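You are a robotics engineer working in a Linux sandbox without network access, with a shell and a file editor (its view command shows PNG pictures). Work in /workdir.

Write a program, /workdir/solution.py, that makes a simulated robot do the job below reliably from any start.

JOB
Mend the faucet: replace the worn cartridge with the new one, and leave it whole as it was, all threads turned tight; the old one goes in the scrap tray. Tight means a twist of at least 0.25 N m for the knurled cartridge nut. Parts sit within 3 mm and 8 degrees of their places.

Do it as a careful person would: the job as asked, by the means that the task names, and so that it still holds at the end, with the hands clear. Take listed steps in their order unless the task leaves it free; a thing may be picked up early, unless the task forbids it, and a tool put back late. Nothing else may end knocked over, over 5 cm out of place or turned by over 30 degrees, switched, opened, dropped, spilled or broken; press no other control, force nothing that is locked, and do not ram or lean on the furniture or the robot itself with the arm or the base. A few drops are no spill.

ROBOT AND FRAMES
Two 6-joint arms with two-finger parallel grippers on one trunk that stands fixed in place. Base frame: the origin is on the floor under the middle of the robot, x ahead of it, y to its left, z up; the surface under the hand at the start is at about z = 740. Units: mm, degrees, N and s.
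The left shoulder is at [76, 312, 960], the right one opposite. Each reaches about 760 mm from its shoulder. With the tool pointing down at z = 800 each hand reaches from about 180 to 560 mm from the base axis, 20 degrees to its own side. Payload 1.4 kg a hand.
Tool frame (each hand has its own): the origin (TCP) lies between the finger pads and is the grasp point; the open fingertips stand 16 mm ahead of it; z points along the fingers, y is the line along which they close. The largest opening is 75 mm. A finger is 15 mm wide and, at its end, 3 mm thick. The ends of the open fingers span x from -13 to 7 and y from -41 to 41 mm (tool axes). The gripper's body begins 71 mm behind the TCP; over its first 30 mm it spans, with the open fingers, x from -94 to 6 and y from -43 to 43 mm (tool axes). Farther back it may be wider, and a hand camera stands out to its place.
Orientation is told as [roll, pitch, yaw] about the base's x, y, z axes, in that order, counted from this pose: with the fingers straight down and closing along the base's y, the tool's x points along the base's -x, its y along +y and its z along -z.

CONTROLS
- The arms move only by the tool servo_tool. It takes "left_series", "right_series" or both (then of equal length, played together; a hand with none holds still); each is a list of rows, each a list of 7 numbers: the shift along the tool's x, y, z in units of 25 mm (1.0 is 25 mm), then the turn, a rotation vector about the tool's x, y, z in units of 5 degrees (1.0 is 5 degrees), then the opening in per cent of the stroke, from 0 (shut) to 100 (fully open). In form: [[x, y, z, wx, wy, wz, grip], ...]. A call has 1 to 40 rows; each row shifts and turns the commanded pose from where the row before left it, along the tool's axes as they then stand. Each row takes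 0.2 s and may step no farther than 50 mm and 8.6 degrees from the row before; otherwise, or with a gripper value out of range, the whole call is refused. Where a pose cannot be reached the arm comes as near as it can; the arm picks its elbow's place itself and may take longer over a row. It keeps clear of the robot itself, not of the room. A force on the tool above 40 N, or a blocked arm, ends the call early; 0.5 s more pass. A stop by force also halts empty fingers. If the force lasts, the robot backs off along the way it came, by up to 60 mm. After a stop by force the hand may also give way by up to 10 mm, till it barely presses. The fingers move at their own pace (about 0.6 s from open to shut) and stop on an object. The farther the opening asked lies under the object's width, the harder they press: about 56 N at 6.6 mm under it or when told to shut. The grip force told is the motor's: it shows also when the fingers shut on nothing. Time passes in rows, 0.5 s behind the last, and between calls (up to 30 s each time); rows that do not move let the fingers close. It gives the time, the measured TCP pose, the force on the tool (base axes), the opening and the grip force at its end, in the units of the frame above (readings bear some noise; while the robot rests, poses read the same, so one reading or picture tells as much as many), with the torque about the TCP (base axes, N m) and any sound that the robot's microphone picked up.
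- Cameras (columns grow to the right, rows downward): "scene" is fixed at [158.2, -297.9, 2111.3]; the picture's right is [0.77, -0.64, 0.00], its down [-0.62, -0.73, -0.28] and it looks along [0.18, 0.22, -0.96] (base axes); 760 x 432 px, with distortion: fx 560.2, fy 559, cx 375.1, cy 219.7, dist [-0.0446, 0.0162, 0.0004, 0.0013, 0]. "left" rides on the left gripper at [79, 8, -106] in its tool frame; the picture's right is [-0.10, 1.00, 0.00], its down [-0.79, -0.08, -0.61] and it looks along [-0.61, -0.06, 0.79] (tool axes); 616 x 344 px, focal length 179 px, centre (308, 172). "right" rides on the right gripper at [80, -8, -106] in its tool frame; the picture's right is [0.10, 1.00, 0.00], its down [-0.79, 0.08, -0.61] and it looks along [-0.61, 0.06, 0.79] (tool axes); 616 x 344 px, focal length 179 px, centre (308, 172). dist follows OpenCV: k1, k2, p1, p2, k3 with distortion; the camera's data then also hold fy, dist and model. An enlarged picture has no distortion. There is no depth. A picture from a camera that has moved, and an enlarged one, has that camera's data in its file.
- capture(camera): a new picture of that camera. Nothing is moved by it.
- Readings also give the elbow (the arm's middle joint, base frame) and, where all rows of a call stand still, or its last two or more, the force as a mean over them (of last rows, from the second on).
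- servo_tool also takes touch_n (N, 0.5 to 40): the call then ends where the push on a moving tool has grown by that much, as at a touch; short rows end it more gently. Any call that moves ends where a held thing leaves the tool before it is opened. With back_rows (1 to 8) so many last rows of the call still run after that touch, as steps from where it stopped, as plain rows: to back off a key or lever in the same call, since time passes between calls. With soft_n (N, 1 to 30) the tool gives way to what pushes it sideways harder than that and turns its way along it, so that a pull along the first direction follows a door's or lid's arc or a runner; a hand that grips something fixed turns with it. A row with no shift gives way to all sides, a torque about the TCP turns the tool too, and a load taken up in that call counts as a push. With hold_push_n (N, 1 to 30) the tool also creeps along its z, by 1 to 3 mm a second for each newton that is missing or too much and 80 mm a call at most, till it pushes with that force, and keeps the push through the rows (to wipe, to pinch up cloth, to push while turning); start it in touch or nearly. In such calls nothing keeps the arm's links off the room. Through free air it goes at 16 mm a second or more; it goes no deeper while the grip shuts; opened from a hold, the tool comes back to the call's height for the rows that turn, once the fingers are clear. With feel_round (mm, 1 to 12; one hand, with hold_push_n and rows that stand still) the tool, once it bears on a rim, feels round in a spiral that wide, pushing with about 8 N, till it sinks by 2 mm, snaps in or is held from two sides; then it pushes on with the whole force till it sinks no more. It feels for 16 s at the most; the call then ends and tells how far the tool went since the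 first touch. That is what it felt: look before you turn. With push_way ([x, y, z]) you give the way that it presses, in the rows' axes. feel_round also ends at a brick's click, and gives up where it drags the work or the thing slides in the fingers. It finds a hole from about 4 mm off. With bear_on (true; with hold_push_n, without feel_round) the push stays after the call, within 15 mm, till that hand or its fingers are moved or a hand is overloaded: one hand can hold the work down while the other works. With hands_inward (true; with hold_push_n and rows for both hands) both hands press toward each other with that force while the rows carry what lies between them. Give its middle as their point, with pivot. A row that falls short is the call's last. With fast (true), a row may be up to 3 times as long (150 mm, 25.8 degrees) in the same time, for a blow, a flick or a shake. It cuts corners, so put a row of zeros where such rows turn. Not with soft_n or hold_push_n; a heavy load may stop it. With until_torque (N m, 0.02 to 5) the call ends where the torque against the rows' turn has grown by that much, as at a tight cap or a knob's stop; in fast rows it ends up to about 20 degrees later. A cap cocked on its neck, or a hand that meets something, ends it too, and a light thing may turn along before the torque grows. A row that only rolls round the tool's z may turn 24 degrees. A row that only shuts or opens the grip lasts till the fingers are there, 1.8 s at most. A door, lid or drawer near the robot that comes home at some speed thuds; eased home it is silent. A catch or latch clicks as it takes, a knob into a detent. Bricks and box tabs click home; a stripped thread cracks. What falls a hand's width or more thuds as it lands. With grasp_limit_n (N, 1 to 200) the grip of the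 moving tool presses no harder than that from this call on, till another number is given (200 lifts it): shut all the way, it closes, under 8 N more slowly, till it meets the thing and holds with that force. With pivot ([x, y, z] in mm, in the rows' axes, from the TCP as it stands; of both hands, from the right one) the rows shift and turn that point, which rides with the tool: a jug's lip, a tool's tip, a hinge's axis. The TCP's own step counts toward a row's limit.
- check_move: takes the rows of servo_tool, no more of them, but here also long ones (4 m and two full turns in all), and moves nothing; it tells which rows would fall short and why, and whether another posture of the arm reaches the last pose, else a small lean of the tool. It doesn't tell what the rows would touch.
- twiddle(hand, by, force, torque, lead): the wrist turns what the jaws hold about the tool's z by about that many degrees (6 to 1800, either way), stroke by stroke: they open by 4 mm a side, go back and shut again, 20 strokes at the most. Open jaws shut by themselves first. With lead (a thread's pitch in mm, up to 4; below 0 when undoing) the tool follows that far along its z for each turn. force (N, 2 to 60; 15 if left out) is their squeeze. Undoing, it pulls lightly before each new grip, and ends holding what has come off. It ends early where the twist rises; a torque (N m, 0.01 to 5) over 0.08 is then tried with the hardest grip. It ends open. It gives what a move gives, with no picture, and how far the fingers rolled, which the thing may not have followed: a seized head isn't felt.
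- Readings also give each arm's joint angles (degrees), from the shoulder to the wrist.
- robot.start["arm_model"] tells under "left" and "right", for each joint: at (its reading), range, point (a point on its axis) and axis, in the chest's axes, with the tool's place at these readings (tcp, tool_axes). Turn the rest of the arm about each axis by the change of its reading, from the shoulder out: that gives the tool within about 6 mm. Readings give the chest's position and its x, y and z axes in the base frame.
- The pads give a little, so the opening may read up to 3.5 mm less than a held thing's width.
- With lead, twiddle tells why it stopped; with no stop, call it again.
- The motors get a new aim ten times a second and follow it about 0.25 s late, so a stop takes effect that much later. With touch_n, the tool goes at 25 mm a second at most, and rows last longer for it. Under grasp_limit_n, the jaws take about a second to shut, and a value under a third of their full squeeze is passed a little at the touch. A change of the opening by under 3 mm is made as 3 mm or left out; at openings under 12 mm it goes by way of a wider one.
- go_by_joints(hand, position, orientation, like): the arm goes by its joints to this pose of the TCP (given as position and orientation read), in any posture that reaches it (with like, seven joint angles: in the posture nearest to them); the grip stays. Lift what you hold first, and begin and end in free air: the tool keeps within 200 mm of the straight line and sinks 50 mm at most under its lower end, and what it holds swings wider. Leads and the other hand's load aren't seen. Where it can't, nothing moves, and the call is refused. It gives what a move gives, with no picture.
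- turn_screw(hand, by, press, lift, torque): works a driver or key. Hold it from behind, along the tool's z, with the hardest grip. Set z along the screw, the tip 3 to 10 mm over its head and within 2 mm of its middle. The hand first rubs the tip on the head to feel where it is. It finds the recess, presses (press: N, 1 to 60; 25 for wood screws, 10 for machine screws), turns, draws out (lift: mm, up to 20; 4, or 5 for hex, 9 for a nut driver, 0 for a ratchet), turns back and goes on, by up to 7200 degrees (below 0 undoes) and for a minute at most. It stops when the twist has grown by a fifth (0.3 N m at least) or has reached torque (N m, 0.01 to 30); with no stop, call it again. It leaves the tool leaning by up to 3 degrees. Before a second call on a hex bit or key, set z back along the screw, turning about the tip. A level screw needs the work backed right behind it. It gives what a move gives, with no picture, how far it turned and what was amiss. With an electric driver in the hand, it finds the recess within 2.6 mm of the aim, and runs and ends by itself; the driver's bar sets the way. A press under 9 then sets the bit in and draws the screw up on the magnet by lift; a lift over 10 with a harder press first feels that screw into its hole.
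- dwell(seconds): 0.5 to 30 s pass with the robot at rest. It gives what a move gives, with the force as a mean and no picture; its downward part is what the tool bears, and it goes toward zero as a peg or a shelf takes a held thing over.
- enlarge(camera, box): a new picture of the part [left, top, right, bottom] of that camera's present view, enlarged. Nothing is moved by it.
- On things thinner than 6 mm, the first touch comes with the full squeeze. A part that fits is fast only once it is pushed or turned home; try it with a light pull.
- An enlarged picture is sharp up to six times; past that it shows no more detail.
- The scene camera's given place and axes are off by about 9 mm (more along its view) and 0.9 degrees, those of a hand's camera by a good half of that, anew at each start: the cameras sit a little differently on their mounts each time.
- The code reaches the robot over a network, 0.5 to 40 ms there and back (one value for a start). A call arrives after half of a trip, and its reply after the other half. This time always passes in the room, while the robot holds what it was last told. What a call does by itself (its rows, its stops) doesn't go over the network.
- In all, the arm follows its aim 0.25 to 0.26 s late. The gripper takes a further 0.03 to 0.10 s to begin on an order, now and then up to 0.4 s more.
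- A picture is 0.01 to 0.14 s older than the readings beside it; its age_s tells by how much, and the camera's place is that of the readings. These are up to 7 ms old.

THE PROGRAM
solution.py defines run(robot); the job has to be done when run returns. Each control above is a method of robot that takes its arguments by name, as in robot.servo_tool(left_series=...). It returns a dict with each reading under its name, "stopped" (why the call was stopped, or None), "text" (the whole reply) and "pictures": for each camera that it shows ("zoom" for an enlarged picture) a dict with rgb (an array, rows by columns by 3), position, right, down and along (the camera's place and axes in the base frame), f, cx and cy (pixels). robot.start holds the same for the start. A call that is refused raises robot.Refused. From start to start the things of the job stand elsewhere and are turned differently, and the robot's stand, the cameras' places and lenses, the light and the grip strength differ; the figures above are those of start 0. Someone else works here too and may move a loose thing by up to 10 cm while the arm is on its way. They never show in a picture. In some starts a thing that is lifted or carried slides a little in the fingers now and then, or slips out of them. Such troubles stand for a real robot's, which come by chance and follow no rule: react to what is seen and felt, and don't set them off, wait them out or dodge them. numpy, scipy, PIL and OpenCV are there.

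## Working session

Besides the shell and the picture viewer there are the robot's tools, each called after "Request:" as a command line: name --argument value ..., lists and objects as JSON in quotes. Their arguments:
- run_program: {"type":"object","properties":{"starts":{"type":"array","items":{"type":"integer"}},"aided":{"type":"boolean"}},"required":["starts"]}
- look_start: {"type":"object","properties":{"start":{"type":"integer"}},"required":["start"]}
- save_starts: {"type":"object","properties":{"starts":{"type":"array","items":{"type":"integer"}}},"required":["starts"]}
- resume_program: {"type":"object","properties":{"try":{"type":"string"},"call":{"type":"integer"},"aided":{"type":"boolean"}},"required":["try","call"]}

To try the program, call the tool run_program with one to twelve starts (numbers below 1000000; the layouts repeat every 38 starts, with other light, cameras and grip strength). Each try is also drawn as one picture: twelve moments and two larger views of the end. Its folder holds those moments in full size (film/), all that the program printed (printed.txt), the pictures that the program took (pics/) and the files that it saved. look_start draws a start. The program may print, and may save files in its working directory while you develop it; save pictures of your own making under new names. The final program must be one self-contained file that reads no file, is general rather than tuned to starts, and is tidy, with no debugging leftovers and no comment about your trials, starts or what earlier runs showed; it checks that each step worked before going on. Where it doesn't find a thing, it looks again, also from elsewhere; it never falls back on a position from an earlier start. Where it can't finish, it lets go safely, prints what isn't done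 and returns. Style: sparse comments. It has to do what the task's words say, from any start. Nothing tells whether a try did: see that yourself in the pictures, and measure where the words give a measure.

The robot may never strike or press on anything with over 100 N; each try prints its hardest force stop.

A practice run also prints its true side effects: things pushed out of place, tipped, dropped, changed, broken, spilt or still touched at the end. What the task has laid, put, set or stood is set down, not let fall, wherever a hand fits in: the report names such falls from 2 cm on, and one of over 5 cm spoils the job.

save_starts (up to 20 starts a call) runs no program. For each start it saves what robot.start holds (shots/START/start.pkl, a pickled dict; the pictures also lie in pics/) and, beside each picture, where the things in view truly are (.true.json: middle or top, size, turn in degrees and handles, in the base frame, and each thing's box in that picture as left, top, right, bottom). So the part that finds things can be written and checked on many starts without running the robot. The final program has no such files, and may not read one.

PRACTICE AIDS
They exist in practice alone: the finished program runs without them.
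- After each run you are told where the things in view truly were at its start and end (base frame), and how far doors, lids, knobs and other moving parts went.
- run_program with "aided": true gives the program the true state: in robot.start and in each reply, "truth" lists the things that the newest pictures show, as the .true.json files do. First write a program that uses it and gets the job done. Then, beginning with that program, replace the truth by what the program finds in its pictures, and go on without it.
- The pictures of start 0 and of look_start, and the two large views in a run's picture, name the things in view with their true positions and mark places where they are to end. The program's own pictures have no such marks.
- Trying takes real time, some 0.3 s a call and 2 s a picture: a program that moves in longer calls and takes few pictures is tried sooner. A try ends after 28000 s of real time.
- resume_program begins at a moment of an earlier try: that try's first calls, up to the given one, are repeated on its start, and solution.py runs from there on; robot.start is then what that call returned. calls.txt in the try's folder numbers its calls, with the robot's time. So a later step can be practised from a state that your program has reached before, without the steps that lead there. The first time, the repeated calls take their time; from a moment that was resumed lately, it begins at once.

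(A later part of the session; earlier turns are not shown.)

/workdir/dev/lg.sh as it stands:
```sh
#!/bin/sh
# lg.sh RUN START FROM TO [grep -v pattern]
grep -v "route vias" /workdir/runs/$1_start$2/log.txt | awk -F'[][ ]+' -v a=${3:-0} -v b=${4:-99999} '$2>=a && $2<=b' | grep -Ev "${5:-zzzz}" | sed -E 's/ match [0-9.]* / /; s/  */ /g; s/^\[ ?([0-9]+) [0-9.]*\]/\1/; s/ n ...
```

Request:
run_program --starts '[43,51,49,46,41,44,47,48,50,52,56,8]' --aided true

```text
start 43: the program ran to its end; ended at 949 s after 612 calls; force stops 0; side effects: none; picture: runs/043_start43/film.png
truly, at the start (base frame, mm): new cartridge middle [315.0, 111.0, 778.0], turned 149.0 degrees; faucet lever middle [425.0, 266.0, 872.0], turned -180.0 degrees; faucet dome middle [425.0, 230.0, 842.0], turned -180.0 degrees; worn cartridge middle [425.0, 231.0, 840.0], turned -180.0 degrees; scrap tray top [453.0, -28.0, 744.0], turned -166.0 degrees; bleach cup middle [180.0, 240.0, 756.0], turned -82.0 degrees; scrap tray middle [453.0, -28.0, 751.0], turned -166.0 degrees; cup cover middle [240.0, 40.0, 749.0], turned -86.0 degrees
truly, at the end (base frame, mm): new cartridge middle [425.0, 231.0, 840.0], turned -176.0 degrees; heat limit ring middle [425.0, 230.0, 848.0], turned -180.0 degrees; faucet lever middle [423.0, 266.0, 873.0], turned -177.0 degrees; knurled cartridge nut middle [425.0, 230.0, 835.0], turned 172.0 degrees; faucet dome middle [425.0, 230.0, 842.0], turned -179.0 degrees; worn cartridge middle [450.0, -26.0, 782.0], turned -168.0 degrees; scrap tray top [453.0, -28.0, 744.0], turned -166.0 degrees; bleach cup middle [180.0, 240.0, 756.0], turned -82.0 degrees
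The faucet is mended.
calls 612 pics 75 real 1030 cpu 57

start 51: the program ran to its end; ended at 1137 s after 698 calls; force stops 0; side effects: none; picture: runs/043_start51/film.png
truly, at the start (base frame, mm): new cartridge middle [331.0, -205.0, 778.0], turned -30.0 degrees; heat limit ring middle [475.0, 130.0, 848.0], turned -180.0 degrees; faucet lever middle [475.0, 166.0, 872.0], turned -180.0 degrees; faucet dome middle [475.0, 130.0, 842.0], turned -180.0 degrees; scrap tray top [475.0, -300.0, 744.0], turned -90.0 degrees; bleach cup middle [230.0, 140.0, 756.0], turned -82.0 degrees; cup cover middle [290.0, -60.0, 749.0], turned -86.0 degrees; scrap tray middle [475.0, -300.0, 751.0], turned -90.0 degrees
truly, at the end (base frame, mm): new cartridge middle [475.0, 132.0, 840.0], turned 180.0 degrees; faucet lever middle [448.0, 232.0, 752.0], turned 139.0 degrees; faucet dome middle [475.0, 130.0, 842.0], turned 180.0 degrees; worn cartridge middle [474.0, -299.0, 782.0], turned 89.0 degrees; scrap tray top [475.0, -300.0, 744.0], turned -90.0 degrees; scrap tray middle [475.0, -300.0, 751.0], turned -90.0 degrees; bleach cup middle [230.0, 140.0, 756.0], turned -82.0 degrees; cup cover middle [290.0, -60.0, 749.0], turned -86.0 degrees
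fit the lever: no hand can bring the lever where it has to go
fit the lever: no hand can bring the lever where it has to go
fit the lever: no hand can bring the lever where it has to go
fit the lever: no hand can bring the lever where it has to go
fit the lever: no hand can bring the lever where it has to go
fit the lever: no hand can bring the lever where it has to go
Not done: fit the lever
calls 698 pics 94 real 1180 cpu 114

start 49: the program ran to its end; ended at 1025 s after 643 calls; force stops 0; side effects: none; picture: runs/043_start49/film.png
truly, at the start (base frame, mm): new cartridge middle [518.0, -75.0, 778.0], turned -143.0 degrees; heat limit ring middle [525.0, 230.0, 848.0], turned -180.0 degrees; faucet lever middle [525.0, 266.0, 872.0], turned -180.0 degrees; faucet dome middle [525.0, 230.0, 842.0], turned -180.0 degrees; worn cartridge middle [525.0, 231.0, 840.0], turned -180.0 degrees; scrap tray top [493.0, 70.0, 744.0], turned -94.0 degrees; bleach cup middle [280.0, 240.0, 756.0], turned -82.0 degrees; cup cover middle [340.0, 40.0, 749.0], turned -86.0 degrees; scrap tray middle [493.0, 70.0, 751.0], turned -94.0 degrees; leaflet middle [772.0, -79.0, 873.0], turned -92.0 degrees
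truly, at the end (base frame, mm): new cartridge middle [525.0, 231.0, 840.0], turned 180.0 degrees; heat limit ring middle [525.0, 230.0, 848.0], turned -179.0 degrees; faucet lever middle [525.0, 266.0, 872.0], turned 180.0 degrees; knurled cartridge nut middle [525.0, 230.0, 835.0], turned 89.0 degrees; faucet dome middle [525.0, 230.0, 842.0], turned -180.0 degrees; worn cartridge middle [493.0, 74.0, 782.0], turned 177.0 degrees; scrap tray top [493.0, 70.0, 744.0], turned -94.0 degrees; bleach cup middle [280.0, 240.0, 756.0], turned -82.0 degrees
The faucet is mended.
calls 643 pics 81 real 1073 cpu 59

start 46: the program ran to its end; ended at 1118 s after 716 calls; force stops 0; side effects: none; picture: runs/043_start46/film.png
truly, at the start (base frame, mm): new cartridge middle [566.0, 22.0, 778.0], turned 76.0 degrees; heat limit ring middle [475.0, 180.0, 848.0], turned -180.0 degrees; faucet lever middle [475.0, 216.0, 872.0], turned -180.0 degrees; faucet dome middle [475.0, 180.0, 842.0], turned -180.0 degrees; scrap tray top [423.0, -181.0, 744.0], turned 138.0 degrees; cup cover middle [290.0, -10.0, 749.0], turned -86.0 degrees; scrap tray middle [423.0, -181.0, 751.0], turned 138.0 degrees; bleach cup middle [230.0, 190.0, 756.0], turned -82.0 degrees
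truly, at the end (base frame, mm): new cartridge middle [475.0, 181.0, 840.0], turned 179.0 degrees; heat limit ring middle [475.0, 180.0, 848.0], turned -180.0 degrees; faucet lever middle [476.0, 216.0, 872.0], turned 179.0 degrees; knurled cartridge nut middle [475.0, 180.0, 835.0], turned -70.0 degrees; faucet dome middle [475.0, 180.0, 842.0], turned 179.0 degrees; worn cartridge middle [424.0, -182.0, 782.0], turned 139.0 degrees; scrap tray top [423.0, -181.0, 744.0], turned 138.0 degrees; bleach cup middle [230.0, 190.0, 756.0], turned -82.0 degrees; scrap tray middle [423.0, -181.0, 751.0], turned 138.0 degrees
The faucet is mended.
calls 716 pics 90 real 1113 cpu 71

start 41: the program ran to its end; ended at 1090 s after 681 calls; force stops 0; side effects: none; picture: runs/043_start41/film.png
truly, at the start (base frame, mm): new cartridge middle [650.0, 248.0, 778.0], turned -97.0 degrees; faucet lever middle [475.0, 216.0, 872.0], turned -180.0 degrees; faucet dome middle [475.0, 180.0, 842.0], turned -180.0 degrees; worn cartridge middle [475.0, 181.0, 840.0], turned -180.0 degrees; scrap tray top [511.0, -119.0, 744.0], turned -82.0 degrees; cup cover middle [290.0, -10.0, 749.0], turned -86.0 degrees; bleach cup middle [230.0, 190.0, 756.0], turned -82.0 degrees; scrap tray middle [511.0, -119.0, 751.0], turned -82.0 degrees
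truly, at the end (base frame, mm): new cartridge middle [475.0, 181.0, 840.0], turned -179.0 degrees; heat limit ring middle [475.0, 180.0, 848.0], turned -180.0 degrees; faucet lever middle [475.0, 215.0, 872.0], turned -179.0 degrees; knurled cartridge nut middle [475.0, 180.0, 835.0], turned -149.0 degrees; faucet dome middle [475.0, 180.0, 842.0], turned 180.0 degrees; worn cartridge middle [516.0, -119.0, 782.0], turned 161.0 degrees; scrap tray top [511.0, -119.0, 744.0], turned -81.0 degrees; bleach cup middle [230.0, 190.0, 756.0], turned -82.0 degrees; scrap tray middle [511.0, -119.0, 751.0], turned -81.0 degrees
The faucet is mended.
calls 681 pics 89 real 1125 cpu 73

start 44: the program ran to its end; ended at 996 s after 579 calls; force stops 0; side effects: mixer cartridge is still touched; picture: runs/043_start44/film.png
truly, at the start (base frame, mm): new cartridge middle [540.0, -92.0, 778.0], turned -47.0 degrees; heat limit ring middle [425.0, 230.0, 848.0], turned -180.0 degrees; faucet lever middle [425.0, 266.0, 872.0], turned -180.0 degrees; faucet dome middle [425.0, 230.0, 842.0], turned -180.0 degrees; scrap tray top [478.0, 67.0, 744.0], turned 72.0 degrees; bleach cup middle [180.0, 240.0, 756.0], turned -82.0 degrees; cup cover middle [240.0, 40.0, 749.0], turned -86.0 degrees; scrap tray middle [478.0, 67.0, 751.0], turned 72.0 degrees
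truly, at the end (base frame, mm): new cartridge middle [295.0, 426.0, 944.0], turned 179.0 degrees; heat limit ring middle [321.0, 478.0, 745.0], turned -180.0 degrees; faucet lever middle [443.0, 472.0, 752.0], turned 180.0 degrees; knurled cartridge nut middle [360.0, 121.0, 747.0], turned 167.0 degrees; faucet dome middle [322.0, 360.0, 756.0], turned 151.0 degrees; worn cartridge middle [463.0, 114.0, 767.0], turned 14.0 degrees; scrap tray top [478.0, 68.0, 744.0], turned 72.0 degrees; bleach cup middle [180.0, 240.0, 756.0], turned -82.0 degrees
fit the new cartridge: the new cartridge slipped out of the fingers
fit the new cartridge: the new cartridge slipped out of the fingers
fit the new cartridge: the new cartridge was not found
fit the new cartridge: the new cartridge was not found
fit the new cartridge: the new cartridge was not found
fit the new cartridge: the new cartridge was not found
Not done: fit the new cartridge; fit the nut; tighten the nut; fit the ring; fit the dome; fit the lever
calls 579 pics 143 real 1134 cpu 204

start 47: the program ran to its end; ended at 1008 s after 644 calls; force stops 0; side effects: none; picture: runs/043_start47/film.png
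truly, at the start (base frame, mm): new cartridge middle [344.0, 254.0, 778.0], turned -91.0 degrees; heat limit ring middle [475.0, 180.0, 848.0], turned -180.0 degrees; faucet lever middle [475.0, 216.0, 872.0], turned -180.0 degrees; faucet dome middle [475.0, 180.0, 842.0], turned -180.0 degrees; scrap tray top [487.0, -199.0, 744.0], turned -179.0 degrees; cup cover middle [290.0, -10.0, 749.0], turned -86.0 degrees; bleach cup middle [230.0, 190.0, 756.0], turned -82.0 degrees; scrap tray middle [487.0, -199.0, 751.0], turned -179.0 degrees
truly, at the end (base frame, mm): new cartridge middle [475.0, 182.0, 840.0], turned -177.0 degrees; heat limit ring middle [475.0, 181.0, 848.0], turned -173.0 degrees; faucet lever middle [474.0, 216.0, 872.0], turned -178.0 degrees; knurled cartridge nut middle [475.0, 180.0, 835.0], turned 160.0 degrees; faucet dome middle [475.0, 180.0, 842.0], turned 180.0 degrees; worn cartridge middle [487.0, -202.0, 782.0], turned 149.0 degrees; scrap tray top [487.0, -199.0, 744.0], turned -179.0 degrees; bleach cup middle [230.0, 190.0, 756.0], turned -82.0 degrees; scrap tray middle [487.0, -199.0, 751.0], turned -179.0 degrees
The faucet is mended.
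calls 644 pics 82 real 1060 cpu 69

start 48: the program ran to its end; ended at 1062 s after 671 calls; force stops 0; side effects: none; picture: runs/043_start48/film.png
truly, at the start (base frame, mm): new cartridge middle [481.0, 35.0, 778.0], turned 153.0 degrees; heat limit ring middle [525.0, 130.0, 848.0], turned -180.0 degrees; faucet lever middle [525.0, 166.0, 872.0], turned -180.0 degrees; faucet dome middle [525.0, 130.0, 842.0], turned -180.0 degrees; scrap tray top [525.0, -300.0, 744.0], turned -90.0 degrees; bleach cup middle [280.0, 140.0, 756.0], turned -82.0 degrees; cup cover middle [340.0, -60.0, 749.0], turned -86.0 degrees; scrap tray middle [525.0, -300.0, 751.0], turned -90.0 degrees
truly, at the end (base frame, mm): new cartridge middle [525.0, 131.0, 840.0], turned -179.0 degrees; heat limit ring middle [525.0, 130.0, 848.0], turned -180.0 degrees; faucet lever middle [524.0, 166.0, 872.0], turned -179.0 degrees; knurled cartridge nut middle [525.0, 130.0, 835.0], turned 53.0 degrees; faucet dome middle [525.0, 130.0, 842.0], turned 179.0 degrees; worn cartridge middle [531.0, -302.0, 782.0], turned 91.0 degrees; scrap tray top [525.0, -300.0, 744.0], turned -90.0 degrees; scrap tray middle [525.0, -300.0, 751.0], turned -90.0 degrees; bleach cup middle [280.0, 140.0, 756.0], turned -82.0 degrees
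The faucet is mended.
calls 671 pics 79 real 1095 cpu 68

start 50: the program ran to its end; ended at 1106 s after 696 calls; force stops 0; side effects: none; picture: runs/043_start50/film.png
truly, at the start (base frame, mm): new cartridge middle [519.0, 66.0, 778.0], turned 72.0 degrees; heat limit ring middle [525.0, 180.0, 848.0], turned -180.0 degrees; faucet lever middle [525.0, 216.0, 872.0], turned -180.0 degrees; faucet dome middle [525.0, 180.0, 842.0], turned -180.0 degrees; scrap tray top [475.0, -155.0, 744.0], turned 176.0 degrees; bleach cup middle [280.0, 190.0, 756.0], turned -82.0 degrees; cup cover middle [340.0, -10.0, 749.0], turned -86.0 degrees; scrap tray middle [475.0, -155.0, 751.0], turned 176.0 degrees
truly, at the end (base frame, mm): new cartridge middle [525.0, 181.0, 840.0], turned -178.0 degrees; heat limit ring middle [525.0, 180.0, 848.0], turned 180.0 degrees; faucet lever middle [524.0, 216.0, 872.0], turned -178.0 degrees; knurled cartridge nut middle [525.0, 180.0, 835.0], turned -52.0 degrees; faucet dome middle [525.0, 180.0, 842.0], turned 179.0 degrees; worn cartridge middle [476.0, -156.0, 782.0], turned 117.0 degrees; scrap tray top [475.0, -155.0, 744.0], turned 176.0 degrees; bleach cup middle [280.0, 190.0, 756.0], turned -82.0 degrees; scrap tray middle [475.0, -155.0, 751.0], turned 176.0 degrees
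The faucet is mended.
calls 696 pics 86 real 1106 cpu 70

start 52: the program ran to its end; ended at 1102 s after 695 calls; force stops 0; side effects: none; picture: runs/043_start52/film.png
truly, at the start (base frame, mm): new cartridge middle [645.0, 97.0, 778.0], turned 21.0 degrees; heat limit ring middle [525.0, 180.0, 848.0], turned -180.0 degrees; faucet lever middle [525.0, 216.0, 872.0], turned -180.0 degrees; faucet dome middle [525.0, 180.0, 842.0], turned -180.0 degrees; scrap tray top [525.0, -250.0, 744.0], turned -90.0 degrees; bleach cup middle [280.0, 190.0, 756.0], turned -82.0 degrees; cup cover middle [340.0, -10.0, 749.0], turned -86.0 degrees; scrap tray middle [525.0, -250.0, 751.0], turned -90.0 degrees
truly, at the end (base frame, mm): new cartridge middle [525.0, 181.0, 840.0], turned 180.0 degrees; heat limit ring middle [525.0, 180.0, 848.0], turned -180.0 degrees; faucet lever middle [525.0, 216.0, 872.0], turned 180.0 degrees; knurled cartridge nut middle [525.0, 180.0, 835.0], turned -69.0 degrees; faucet dome middle [525.0, 180.0, 842.0], turned 180.0 degrees; worn cartridge middle [528.0, -252.0, 782.0], turned 121.0 degrees; scrap tray top [525.0, -250.0, 744.0], turned -90.0 degrees; bleach cup middle [280.0, 190.0, 756.0], turned -82.0 degrees; scrap tray middle [525.0, -250.0, 751.0], turned -90.0 degrees
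The faucet is mended.
calls 695 pics 85 real 1126 cpu 70

start 56: the program ran to its end; ended at 987 s after 623 calls; force stops 0; side effects: none; picture: runs/043_start56/film.png
truly, at the start (base frame, mm): new cartridge middle [590.0, 150.0, 778.0], turned -5.0 degrees; faucet lever middle [475.0, 366.0, 872.0], turned -180.0 degrees; faucet dome middle [475.0, 330.0, 842.0], turned -180.0 degrees; scrap tray top [413.0, 216.0, 744.0], turned -22.0 degrees; bleach cup middle [230.0, 340.0, 756.0], turned -82.0 degrees; scrap tray middle [413.0, 216.0, 751.0], turned -22.0 degrees; cup cover middle [290.0, 140.0, 749.0], turned -86.0 degrees
truly, at the end (base frame, mm): new cartridge middle [475.0, 331.0, 840.0], turned -179.0 degrees; heat limit ring middle [475.0, 330.0, 848.0], turned 180.0 degrees; faucet lever middle [474.0, 366.0, 872.0], turned -179.0 degrees; knurled cartridge nut middle [475.0, 330.0, 835.0], turned -95.0 degrees; faucet dome middle [475.0, 330.0, 842.0], turned 180.0 degrees; worn cartridge middle [411.0, 214.0, 782.0], turned 159.0 degrees; scrap tray top [413.0, 216.0, 744.0], turned -22.0 degrees; bleach cup middle [230.0, 340.0, 756.0], turned -82.0 degrees; scrap tray middle [413.0, 216.0, 751.0], turned -22.0 degrees; cup cover middle [290.0, 140.0, 749.0], turned -86.0 degrees
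The faucet is mended.
calls 623 pics 77 real 1044 cpu 60

start 8: the program ran to its end; ended at 1054 s after 678 calls; force stops 0; side effects: none; picture: runs/043_start8/film.png
truly, at the start (base frame, mm): new cartridge middle [566.0, 22.0, 778.0], turned 76.0 degrees; heat limit ring middle [475.0, 180.0, 848.0], turned -180.0 degrees; faucet lever middle [475.0, 216.0, 872.0], turned -180.0 degrees; faucet dome middle [475.0, 180.0, 842.0], turned -180.0 degrees; scrap tray top [423.0, -181.0, 744.0], turned 138.0 degrees; scrap tray middle [423.0, -181.0, 751.0], turned 138.0 degrees; cup cover middle [290.0, -10.0, 749.0], turned -86.0 degrees; bleach cup middle [230.0, 190.0, 756.0], turned -82.0 degrees; leaflet middle [750.0, -49.0, 873.0], turned -100.0 degrees
truly, at the end (base frame, mm): new cartridge middle [475.0, 181.0, 840.0], turned -180.0 degrees; heat limit ring middle [475.0, 179.0, 848.0], turned -180.0 degrees; faucet lever middle [475.0, 216.0, 872.0], turned -180.0 degrees; knurled cartridge nut middle [475.0, 180.0, 835.0], turned -73.0 degrees; faucet dome middle [475.0, 180.0, 842.0], turned 179.0 degrees; worn cartridge middle [426.0, -183.0, 782.0], turned 139.0 degrees; scrap tray top [423.0, -181.0, 744.0], turned 138.0 degrees; bleach cup middle [230.0, 190.0, 756.0], turned -82.0 degrees; scrap tray middle [423.0, -181.0, 751.0], turned 138.0 degrees
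The faucet is mended.
calls 678 pics 88 real 1084 cpu 69
```

```bash
cd /workdir; grep -n "=====" runs/043_start51/log.txt | tail -8 | cut -c1-60; W=190 sh dev/lg.sh 043 51 640 999 "pull" | head -50
```

```text
218:[ 610  970.1] ===== fit the ring
239:[ 636 1006.6] ===== fit the dome
269:[ 671 1057.0] ===== fit the lever
294:[ 696 1123.1] ===== fit the lever
297:[ 696 1123.1] ===== fit the lever
300:[ 696 1123.1] ===== fit the lever
303:[ 696 1123.1] ===== fit the lever
306:[ 696 1123.1] ===== fit the lever
640 sight l dome True 0.70 -> (439.1,400.2,740 y-0 t0) TRUE [439, 399] foot 740 y0 t0
643 sight l dome True 0.75 -> (439.7,399.6,740 y-0 t0) TRUE [439, 399] foot 740 y0 t0
647 close_on dome True w 52.9 tool (439.6,397.2,758.5 y75.2 t0.1)
649 pick dome True
651 travel l (475.7,127.8,906 y75.1 t0) err [ 0.07 0.5 -0.43]
652 sight_held dome True n2 score 0.77 -> (476.3,130.4,887.5 y-0.2 t0.5) TRUE [476, 131] foot 888 y0 t1
652 sight l faucet True 0.58 -> (476.5,130.7,740 y0.1 t0) 
653 bring [ 0 0 61] () -> [ 1.88 0.45 61.92]
654 bring [ 0. 0. 20.7] () -> [-0.31 -1.76 21.21]
655 sight_held dome True n2 score 0.68 -> (476.3,128.8,847.1 y-0.3 t0.1) TRUE [475, 129] foot 846 y0 t0
655 sight l faucet True 0.61 -> (476.6,130.6,740 y0.1 t0) 
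656 bring [ 0. 0. 20.7] () -> [ 0.15 0.2 19.57]
658 bring [0. 0. 7.7] () -> [-0.92 -0.24 7.5 ]
658 enter dome [-0.92 -0.24]
659 bring [ -0.92 -0.24 -10. ] ((0, 0, 0),) -> [ 0.2 -0.01 1.23]
660 press 9 z 844.8 F [1.4, -0.1, 8.1] w 52.9
661 press 12 z 844 F [-1.6, 0.4, 11.7] w 52.9
662 press 15 z 843.4 F [-1.7, 1, 13.3] w 52.9
663 press 18 z 843 F [3, -1.1, 18.3] w 52.9
664 press 21 z 842 F [2.3, -0.5, 20.9] w 52.9
665 TEXT heard: snap
665 press 24 z 839.4 F [2, 0.2, 22.8] w 52.9
670 sight l faucet True 0.62 -> (476.6,130.7,740 y0.1 t0) 
670 sight l dome True n3 score 0.66 -> (476.5,130.5,826.1 y0.1 t0.4) TRUE [475, 130] foot 826 y0 t0
671 sight l faucet True 0.64 -> (476.5,130.7,740 y0.1 t0) 
671 sight l new cartridge True 0.68 -> (476.4,130.6,802.6 y1.8 t0.2) TRUE [475, 132] foot 802 y0 t0
671 fit dome at (-0,-0.2,86.1 y-0 t0.4) TRUE [475, 130] foot 826 y0 t0 stem 1.7 TRUE [475, 132] foot 802 y0 t0
671 ===== fit the lever
671 plan lever left (360.3,237.5,758 y60.2 t0) stops False
674 travel l (360.3,237.5,838 y60.2 t0) err [-1.3 -0.09 1.57]
675 sight l lever False 0.34 -> (361.8,240.1,740 y-29.8 t0) TRUE [418, 249] foot 740 y-34 t0
675 close_on lever False w 51.8 tool (359,237.4,839.6 y60.3 t0.3)
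675 pick lever False
677 travel l (361.8,240.1,900 y60 t0) err [ 1.73 -0.79 -1.59]
680 travel l (470.9,192.8,900 y75 t0) err [-0.31 0.92 0.24]
681 sight l lever False n2 score 0.35 -> (361.8,240.1,740 y-29.8 t0) TRUE [448, 232] foot 740 y-41 t0
681 sight l lever False n50 score 0.73 -> (361.8,240.1,740 y-29.8 t0) TRUE [448, 232] foot 740 y-41 t0
682 sight l lever False n2 score 0.16 -> (361.8,240.1,740 y-29.8 t0) TRUE [448, 232] foot 740 y-41 t0
682 sight l lever False n50 score 0.35 -> (361.8,240.1,740 y-29.8 t0) TRUE [448, 232] foot 740 y-41 t0
684 travel l (290,430,990 y0 t10) err [-0.41 -1.39 0.09]
687 travel l (435.2,233.7,900 y-90 t0) err [2.73 0.03 0.3 ]
689 sight l lever False n2 score 0.15 -> (361.8,240.1,740 y-29.8 t0) TRUE [448, 232] foot 740 y-41 t0
689 sight l lever False n50 score 0.48 -> (361.8,240.1,740 y-29.8 t0) TRUE [448, 232] foot 740 y-41 t0
691 travel l (636.9,147.6,861.9 y-45 t45) err [-1.04 0.1 1.86]
692 sight l lever False n2 score 0.15 -> (361.8,240.1,740 y-29.8 t0) TRUE [448, 232] foot 740 y-41 t0
692 sight l lever False n50 score 0.47 -> (361.8,240.1,740 y-29.8 t0) TRUE [448, 232] foot 740 y-41 t0
694 travel l (284,-23.7,900 y-120 t0) err [-0.14 0.03 -1.4 ]
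696 sight l lever False n2 score 0.24 -> (361.8,240.1,740 y-29.8 t0) TRUE [448, 232] foot 740 y-41 t0
696 sight l lever True n50 score 0.54 -> (294.7,-99.6,755.1 y2 t90) TRUE [448, 232] foot 740 y-41 t0
696 find lever flat True base False
```

```bash
cd /workdir && grep -n "=====" runs/043_start44/log.txt | tail -12 | head -7 | cut -c1-60; W=190 sh dev/lg.sh 043 44 225 400 "pull|screw" | head -70
```

```text
1:[   0    0.0] ===== find the faucet, the new cartridge and
17:[  31   41.4] ===== take the lever off
30:[  53   76.1] ===== take the dome off
44:[  75  108.3] ===== take the ring off
57:[  99  143.1] ===== take the nut off
82:[ 231  385.1] ===== put the worn cartridge in the scrap t
99:[ 259  423.9] ===== fit the new cartridge
230 lower (360,120,740 y-30 t0)
231 sight l nut True 0.74 -> (359.1,120.3,740 y-30 t0) TRUE [360, 121] foot 740 y-13 t0
231 ===== put the worn cartridge in the scrap tray
231 plan worn cartridge left (422.6,230.5,857.5 y-29.9 t0) stops False
234 travel l (422.6,230.5,900.5 y-29.9 t0) err [-0.58 0.56 1.48]
235 sight l faucet True 0.69 -> (425.4,229.3,740 y0.1 t0) 
235 sight l worn cartridge True 0.67 -> (425.2,229.2,802 y-0.6 t0.2) TRUE [425, 231] foot 802 y0 t0
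238 sight l faucet True 0.66 -> (425.5,229.3,740 y0.1 t0) 
238 sight l worn cartridge True 0.62 -> (425.1,229.2,802 y-1.2 t0.4) TRUE [425, 231] foot 802 y0 t0
242 close_on worn cartridge True w 22.7 tool (423.8,230.2,858.2 y-31.3 t0.7)
244 pick worn cartridge True
246 travel l (453,84,895.6 y-45 t15) err [-0.36 1.28 -2.56]
248 sight l scrap tray True 0.65 -> (482,61.4,740 y-18.6 t0) TRUE [478, 67] foot 740 y-108 t0
248 find scrap tray flat True base False
250 travel l (484.2,63.4,879.5 y-138.6 t0) err [-0.15 0.57 -1.94]
251 sight_held worn cartridge True n2 score 0.66 -> (481.6,62.5,821.4 y-109.1 t0.8) TRUE [483, 65] foot 821 y-106 t1
251 sight l scrap tray True 0.63 -> (481.2,63.2,740 y-18.8 t0) TRUE [478, 67] foot 740 y-108 t0
258 lower (481.2,63.2,744 y-108.8 t0)
259 sight l worn cartridge True 0.66 -> (481.3,63.4,743.8 y-107.9 t0.3) TRUE [483, 66] foot 744 y-106 t0
259 ===== fit the new cartridge
263 travel r (500.7,-115.1,895.6 y30 t15) err [0.83 0.5 1.43]
265 sight r new cartridge True n4 score 0.77 -> (544,-89.2,740 y-45.6 t0) TRUE [540, -92] foot 740 y133 t0
265 find new cartridge flat True base False
266 sight r new cartridge True 0.76 -> (543.6,-89.3,740 y-45.4 t0) TRUE [540, -92] foot 740 y133 t0
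268 travel r (480.8,-72.5,882.6 y-15 t30) err [ 0.14 -1.42 -1.04]
269 sight r new cartridge True 0.70 -> (545,-89.4,740 y-44.8 t0) TRUE [540, -92] foot 740 y133 t0
271 travel r (528.2,-152.2,882.6 y75 t30) err [-0.76 -0.98 0.17]
272 sight r new cartridge True 0.75 -> (544.9,-88.6,740 y-45.8 t0) TRUE [540, -92] foot 740 y133 t0
272 find_lug False (544.9,-88.6,740 y-45.8 t0) TRUE [540, -92] foot 740 y133 t0
272 plan new cartridge right (540.1,-91.3,796.9 y29.2 t20) stops False
275 travel r (540.1,-91.3,876.9 y29.2 t20) err [ 0.54 0.99 -1.39]
276 sight r new cartridge True 0.76 -> (543.5,-88.7,740 y-45.3 t0) TRUE [540, -92] foot 740 y133 t0
279 sight r new cartridge True 0.75 -> (545.1,-88.9,740 y-46.9 t0) TRUE [540, -92] foot 740 y133 t0
282 close_on new cartridge True w 22.7 tool (539.9,-92.2,796.6 y27.9 t20)
283 STOP stopped in row 15 (right hand): the held thing left the tool; the commanded pose is now the measured one
283 pick TROUBLE the new cartridge slipped out of the fingers
283 fit TROUBLE the new cartridge slipped out of the fingers
283 ===== fit the new cartridge
285 travel r (516.5,-109.7,895.6 y30 t15) err [ 0.46 -0.05 -1.49]
287 sight r new cartridge True n28 score 0.77 -> (544.5,-91.9,740 y-59.6 t0) TRUE [542, -92] foot 740 y119 t0
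287 find new cartridge flat True base False
288 sight r new cartridge True 0.76 -> (543.9,-92.5,740 y-59.3 t0) TRUE [542, -92] foot 740 y119 t0
290 travel r (481.2,-75.7,882.6 y-15 t30) err [0.73 0.25 1.82]
291 sight r new cartridge True 0.73 -> (546.3,-90.5,740 y-58 t0) TRUE [542, -92] foot 740 y119 t0
293 travel r (529.5,-153.3,882.6 y75 t30) err [-0.86 0.5 -0.89]
294 sight r new cartridge True 0.74 -> (546.4,-89.6,740 y-59.3 t0) TRUE [542, -92] foot 740 y119 t0
294 find_lug False (546.4,-89.6,740 y-59.3 t0) TRUE [542, -92] foot 740 y119 t0
294 plan new cartridge right (541.6,-92.5,796.9 y30.7 t20) stops False
297 travel r (541.6,-92.5,876.9 y30.7 t20) err [-1.21 0.76 -1.41]
298 sight r new cartridge True 0.75 -> (544.8,-90.1,740 y-58.3 t0) TRUE [542, -92] foot 740 y119 t0
301 sight r new cartridge True 0.75 -> (545.9,-89,740 y-60.8 t0) TRUE [542, -92] foot 740 y119 t0
307 close_on new cartridge True w 23 tool (541.4,-93.2,796.6 y29.3 t20)
309 pick new cartridge True
311 travel r (394.4,-80,876.9 y-0 t20) err [-1.13 0.27 -0.72]
312 sight_held new cartridge True n2 score 0.73 -> (399.9,-79.3,820.7 y-90 t0.4) TRUE [394, -81] foot 819 y90 t1
318 lower (400,-80,740 y-90 t0)
319 sight r new cartridge True 0.75 -> (397.9,-80,740 y-89.3 t0) TRUE [395, -81] foot 740 y90 t0
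320 sight r new cartridge True 0.74 -> (397.4,-79.9,740 y-89.8 t0) TRUE [395, -81] foot 740 y90 t0
322 travel r (397.4,-79.9,900 y-45 t0) err [-1.2 -1.1 -0.09]
323 sight r new cartridge True 0.70 -> (398.1,-80.4,740 y-91.9 t0) TRUE [395, -81] foot 740 y90 t0
325 travel r (398.1,-80.4,900 y45 t0) err [-1. -1.35 -0. ]
326 sight r new cartridge True 0.69 -> (397.4,-79.7,740 y-90.3 t0) TRUE [395, -81] foot 740 y90 t0
328 travel r (397.4,-79.7,900 y90 t0) err [ 0.99 -0.39 1.08]
329 sight r new cartridge True 0.67 -> (397.9,-79.8,740 y-87.9 t0) TRUE [395, -81] foot 740 y90 t0
329 find_lug True (397.9,-79.8,740 y92.1 t0) TRUE [395, -81] foot 740 y90 t0
329 plan new cartridge left (396.5,-82.5,795.5 y62.1 t0) stops False
333 travel l (374.1,-56,895.6 y-45 t15) err [-0.9 -2.03 0.72]
334 sight l new cartridge True 0.70 -> (397,-81.9,740 y89.7 t0) TRUE [395, -81] foot 740 y90 t0
334 find new cartridge flat True base False
335 sight l new cartridge True 0.69 -> (396.7,-81.1,740 y89.7 t0) TRUE [395, -81] foot 740 y90 t0
```

```bash
cd /workdir && W=190 sh dev/lg.sh 043 44 336 385 "pull|screw" | head -40; grep -E "^3(4[5-9]|5[0-9]) " runs/043_start44/calls.txt | tr '\n' ';' ; python3 dev/pics.py 043:51:675,680,681,682,689,696 3 0.7
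```

```text
337 travel l (396.7,-47.4,895.6 y-90 t15) err [ 2.65 -1.18 0.73]
338 sight l new cartridge True 0.74 -> (397.3,-80.8,740 y88.7 t0) TRUE [395, -81] foot 740 y90 t0
338 find_lug True (397.3,-80.8,740 y88.7 t0) TRUE [395, -81] foot 740 y90 t0
338 plan new cartridge left (395.8,-83.4,795.5 y58.7 t0) stops False
341 travel l (395.8,-83.4,875.5 y58.7 t0) err [-0.39 -1.56 2.86]
342 sight l new cartridge True 0.70 -> (397.5,-81.1,740 y89.8 t0) TRUE [395, -81] foot 740 y90 t0
345 sight l new cartridge True 0.70 -> (397.1,-81.3,740 y88.7 t0) TRUE [395, -81] foot 740 y90 t0
350 close_on new cartridge True w 22.7 tool (394,-84,798.3 y58.8 t0.4)
351 pick TROUBLE the new cartridge slipped out of the fingers
351 fit TROUBLE the new cartridge slipped out of the fingers
351 ===== fit the new cartridge
355 travel r (397.8,-79.6,900 y120 t0) err [-1.01 0.83 -1.94]
360 travel l (290,430,990 y0 t10) err [-0.81 -0.6 0.26]
363 travel l (310,190,990 y0 t10) err [ 2.63 0.87 -2.17]
366 travel l (280,-50,990 y-20 t15) err [ 0.18 4.22 -1.3 ]
369 travel l (520,250,900 y90 t0) err [-3.36 0.53 -2.73]
371 sight l new cartridge False n28 score 0.26 -> (397.8,-79.6,819.7 y89.3 t0.3) TRUE [514, 250] foot 814 y89 t2
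373 travel l (520,450,900 y120 t0) err [ 1.24 0.59 -0.81]
375 sight l new cartridge False n28 score 0.25 -> (397.8,-79.6,819.7 y89.3 t0.3) TRUE [521, 448] foot 815 y119 t1
377 travel l (455,50,882.6 y0 t30) err [ 0.89 -0.93 -1.91]
379 sight l new cartridge False n28 score 0.27 -> (397.8,-79.6,819.7 y89.3 t0.3) TRUE [476, 53] foot 798 y-1 t31
383 travel r (490.9,-166.8,895.6 y30 t15) err [0.71 1.28 0.63]
345 552.6 s enlarge;346 554.3 s servo_tool;347 555.8 s servo_tool;348 557.6 s servo_tool;349 558.7 s servo_tool;350 559.7 s servo_tool;351 563.4 s servo_tool;352 564.2 s go_by_joints;353 568.8 s servo_tool;354 569.5 s go_by_joints;355 574.3 s servo_tool;356 574.4 s enlarge;357 575.2 s go_by_joints;358 579.9 s servo_tool;359 580.7 s go_by_joints;Traceback (most recent call last):
  File "/workdir/dev/pics.py", line 22, in <module>
    im=cv2.resize(load(m[c])['rgb'],None,fx=k,fy=k,interpolation=cv2.INTER_AREA if k<1 else cv2.INTER_CUBIC); t=f'{start}:{c}'
                       ~^^^
KeyError: 680
```

View /tmp/m.png

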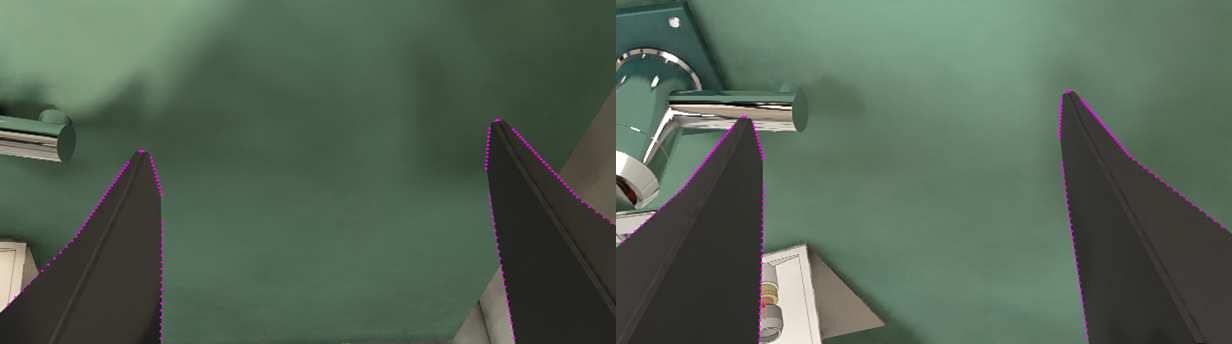

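```bash
cd /workdir && grep enlarge runs/043_start51/calls.txt | awk '$1>670{printf "%s ",$1}'; python3 dev/pics.py 043:51:675,678,681,682,696+043:44:370 3 0.7; grep -E "^(35[01]) " -A3 runs/043_start44/calls.txt | head -3; ls runs/043_start44 | head
```

```text
671 675 678 681 682 685 688 689 692 695 696 350 559.7 s servo_tool
351 563.4 s servo_tool
352 564.2 s go_by_joints
calls.txt
dbg.pkl
film
film.png
log.txt
pics
printed.txt
solution.py
```

View /tmp/m.png

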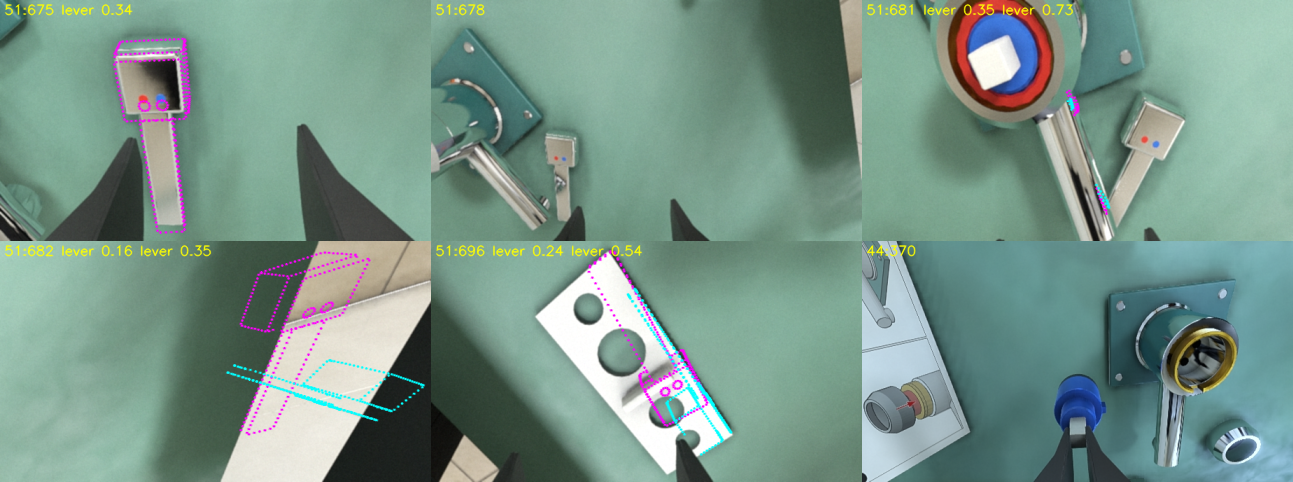

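```bash
cd /workdir && cat > /tmp/w/st.py <<'E'
import re,glob,sys,collections,numpy as np
S=collections.defaultdict(list)
for f in [f for r in sys.argv[1:] for f in glob.glob(f'/workdir/runs/{r}_start*/log.txt')]:
    for l in open(f):
        m=re.search(r'sight [lr] (.*?) True n(\d+) score ([\d.]+) match [\d.]+ cnt (\d+).*-> \(([-\d.]+),([-\d.]+),([-\d.]+)',l)
        if m: S[(m[1],'table' if float(m[7])<770 else 'mounted')].append((float(m[3]),int(m[4])))
        m=re.search(r'sight_held (.*?) True n(\d+) score ([\d.]+) match [\d.]+ cnt (\d+)',l)
        if m: S[(m[1],'held')].append((float(m[3]),int(m[4])))
for k in sorted(S):
    a=np.array(S[k]); print(k,len(a),'score',np.percentile(a[:,0],[0,2,10,50]).round(2),'cnt',np.percentile(a[:,1],[0,2,50]).round())
E
python3 /tmp/w/st.py 043 039
```

```text
('dome', 'held') 64 score [0.61 0.63 0.68 0.76] cnt [111. 114. 138.]
('dome', 'mounted') 66 score [0.58 0.62 0.65 0.69] cnt [112. 120. 142.]
('dome', 'table') 62 score [0.68 0.68 0.7  0.75] cnt [152. 156. 170.]
('faucet', 'table') 796 score [0.45 0.53 0.59 0.66] cnt [128. 231. 370.]
('lever', 'held') 62 score [0.64 0.64 0.67 0.72] cnt [ 89.  90. 101.]
('lever', 'mounted') 71 score [0.66 0.67 0.7  0.73] cnt [122. 125. 137.]
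('lever', 'table') 65 score [0.54 0.65 0.66 0.71] cnt [111. 120. 137.]
('new cartridge', 'held') 54 score [0.57 0.58 0.61 0.68] cnt [129. 132. 155.]
('new cartridge', 'mounted') 40 score [0.54 0.56 0.66 0.69] cnt [ 88.  90. 116.]
('new cartridge', 'table') 196 score [0.58 0.61 0.63 0.7 ] cnt [173. 178. 200.]
('nut', 'held') 61 score [0.62 0.64 0.67 0.73] cnt [60. 69. 80.]
('nut', 'mounted') 61 score [0.72 0.73 0.75 0.78] cnt [79. 81. 87.]
('nut', 'table') 61 score [0.6  0.64 0.67 0.72] cnt [ 89.  94. 105.]
('ring', 'held') 62 score [0.63 0.64 0.66 0.71] cnt [50. 52. 63.]
('ring', 'mounted') 72 score [0.7  0.71 0.72 0.75] cnt [65. 67. 73.]
('ring', 'table') 62 score [0.67 0.68 0.68 0.77] cnt [79. 79. 93.]
('scrap tray', 'table') 42 score [0.56 0.56 0.58 0.64] cnt [100. 101. 118.]
('worn cartridge', 'held') 35 score [0.58 0.59 0.6  0.67] cnt [128. 129. 148.]
('worn cartridge', 'mounted') 42 score [0.54 0.56 0.62 0.67] cnt [125. 129. 146.]
('worn cartridge', 'table') 79 score [0.57 0.6  0.64 0.69] cnt [171. 174. 194.]
```

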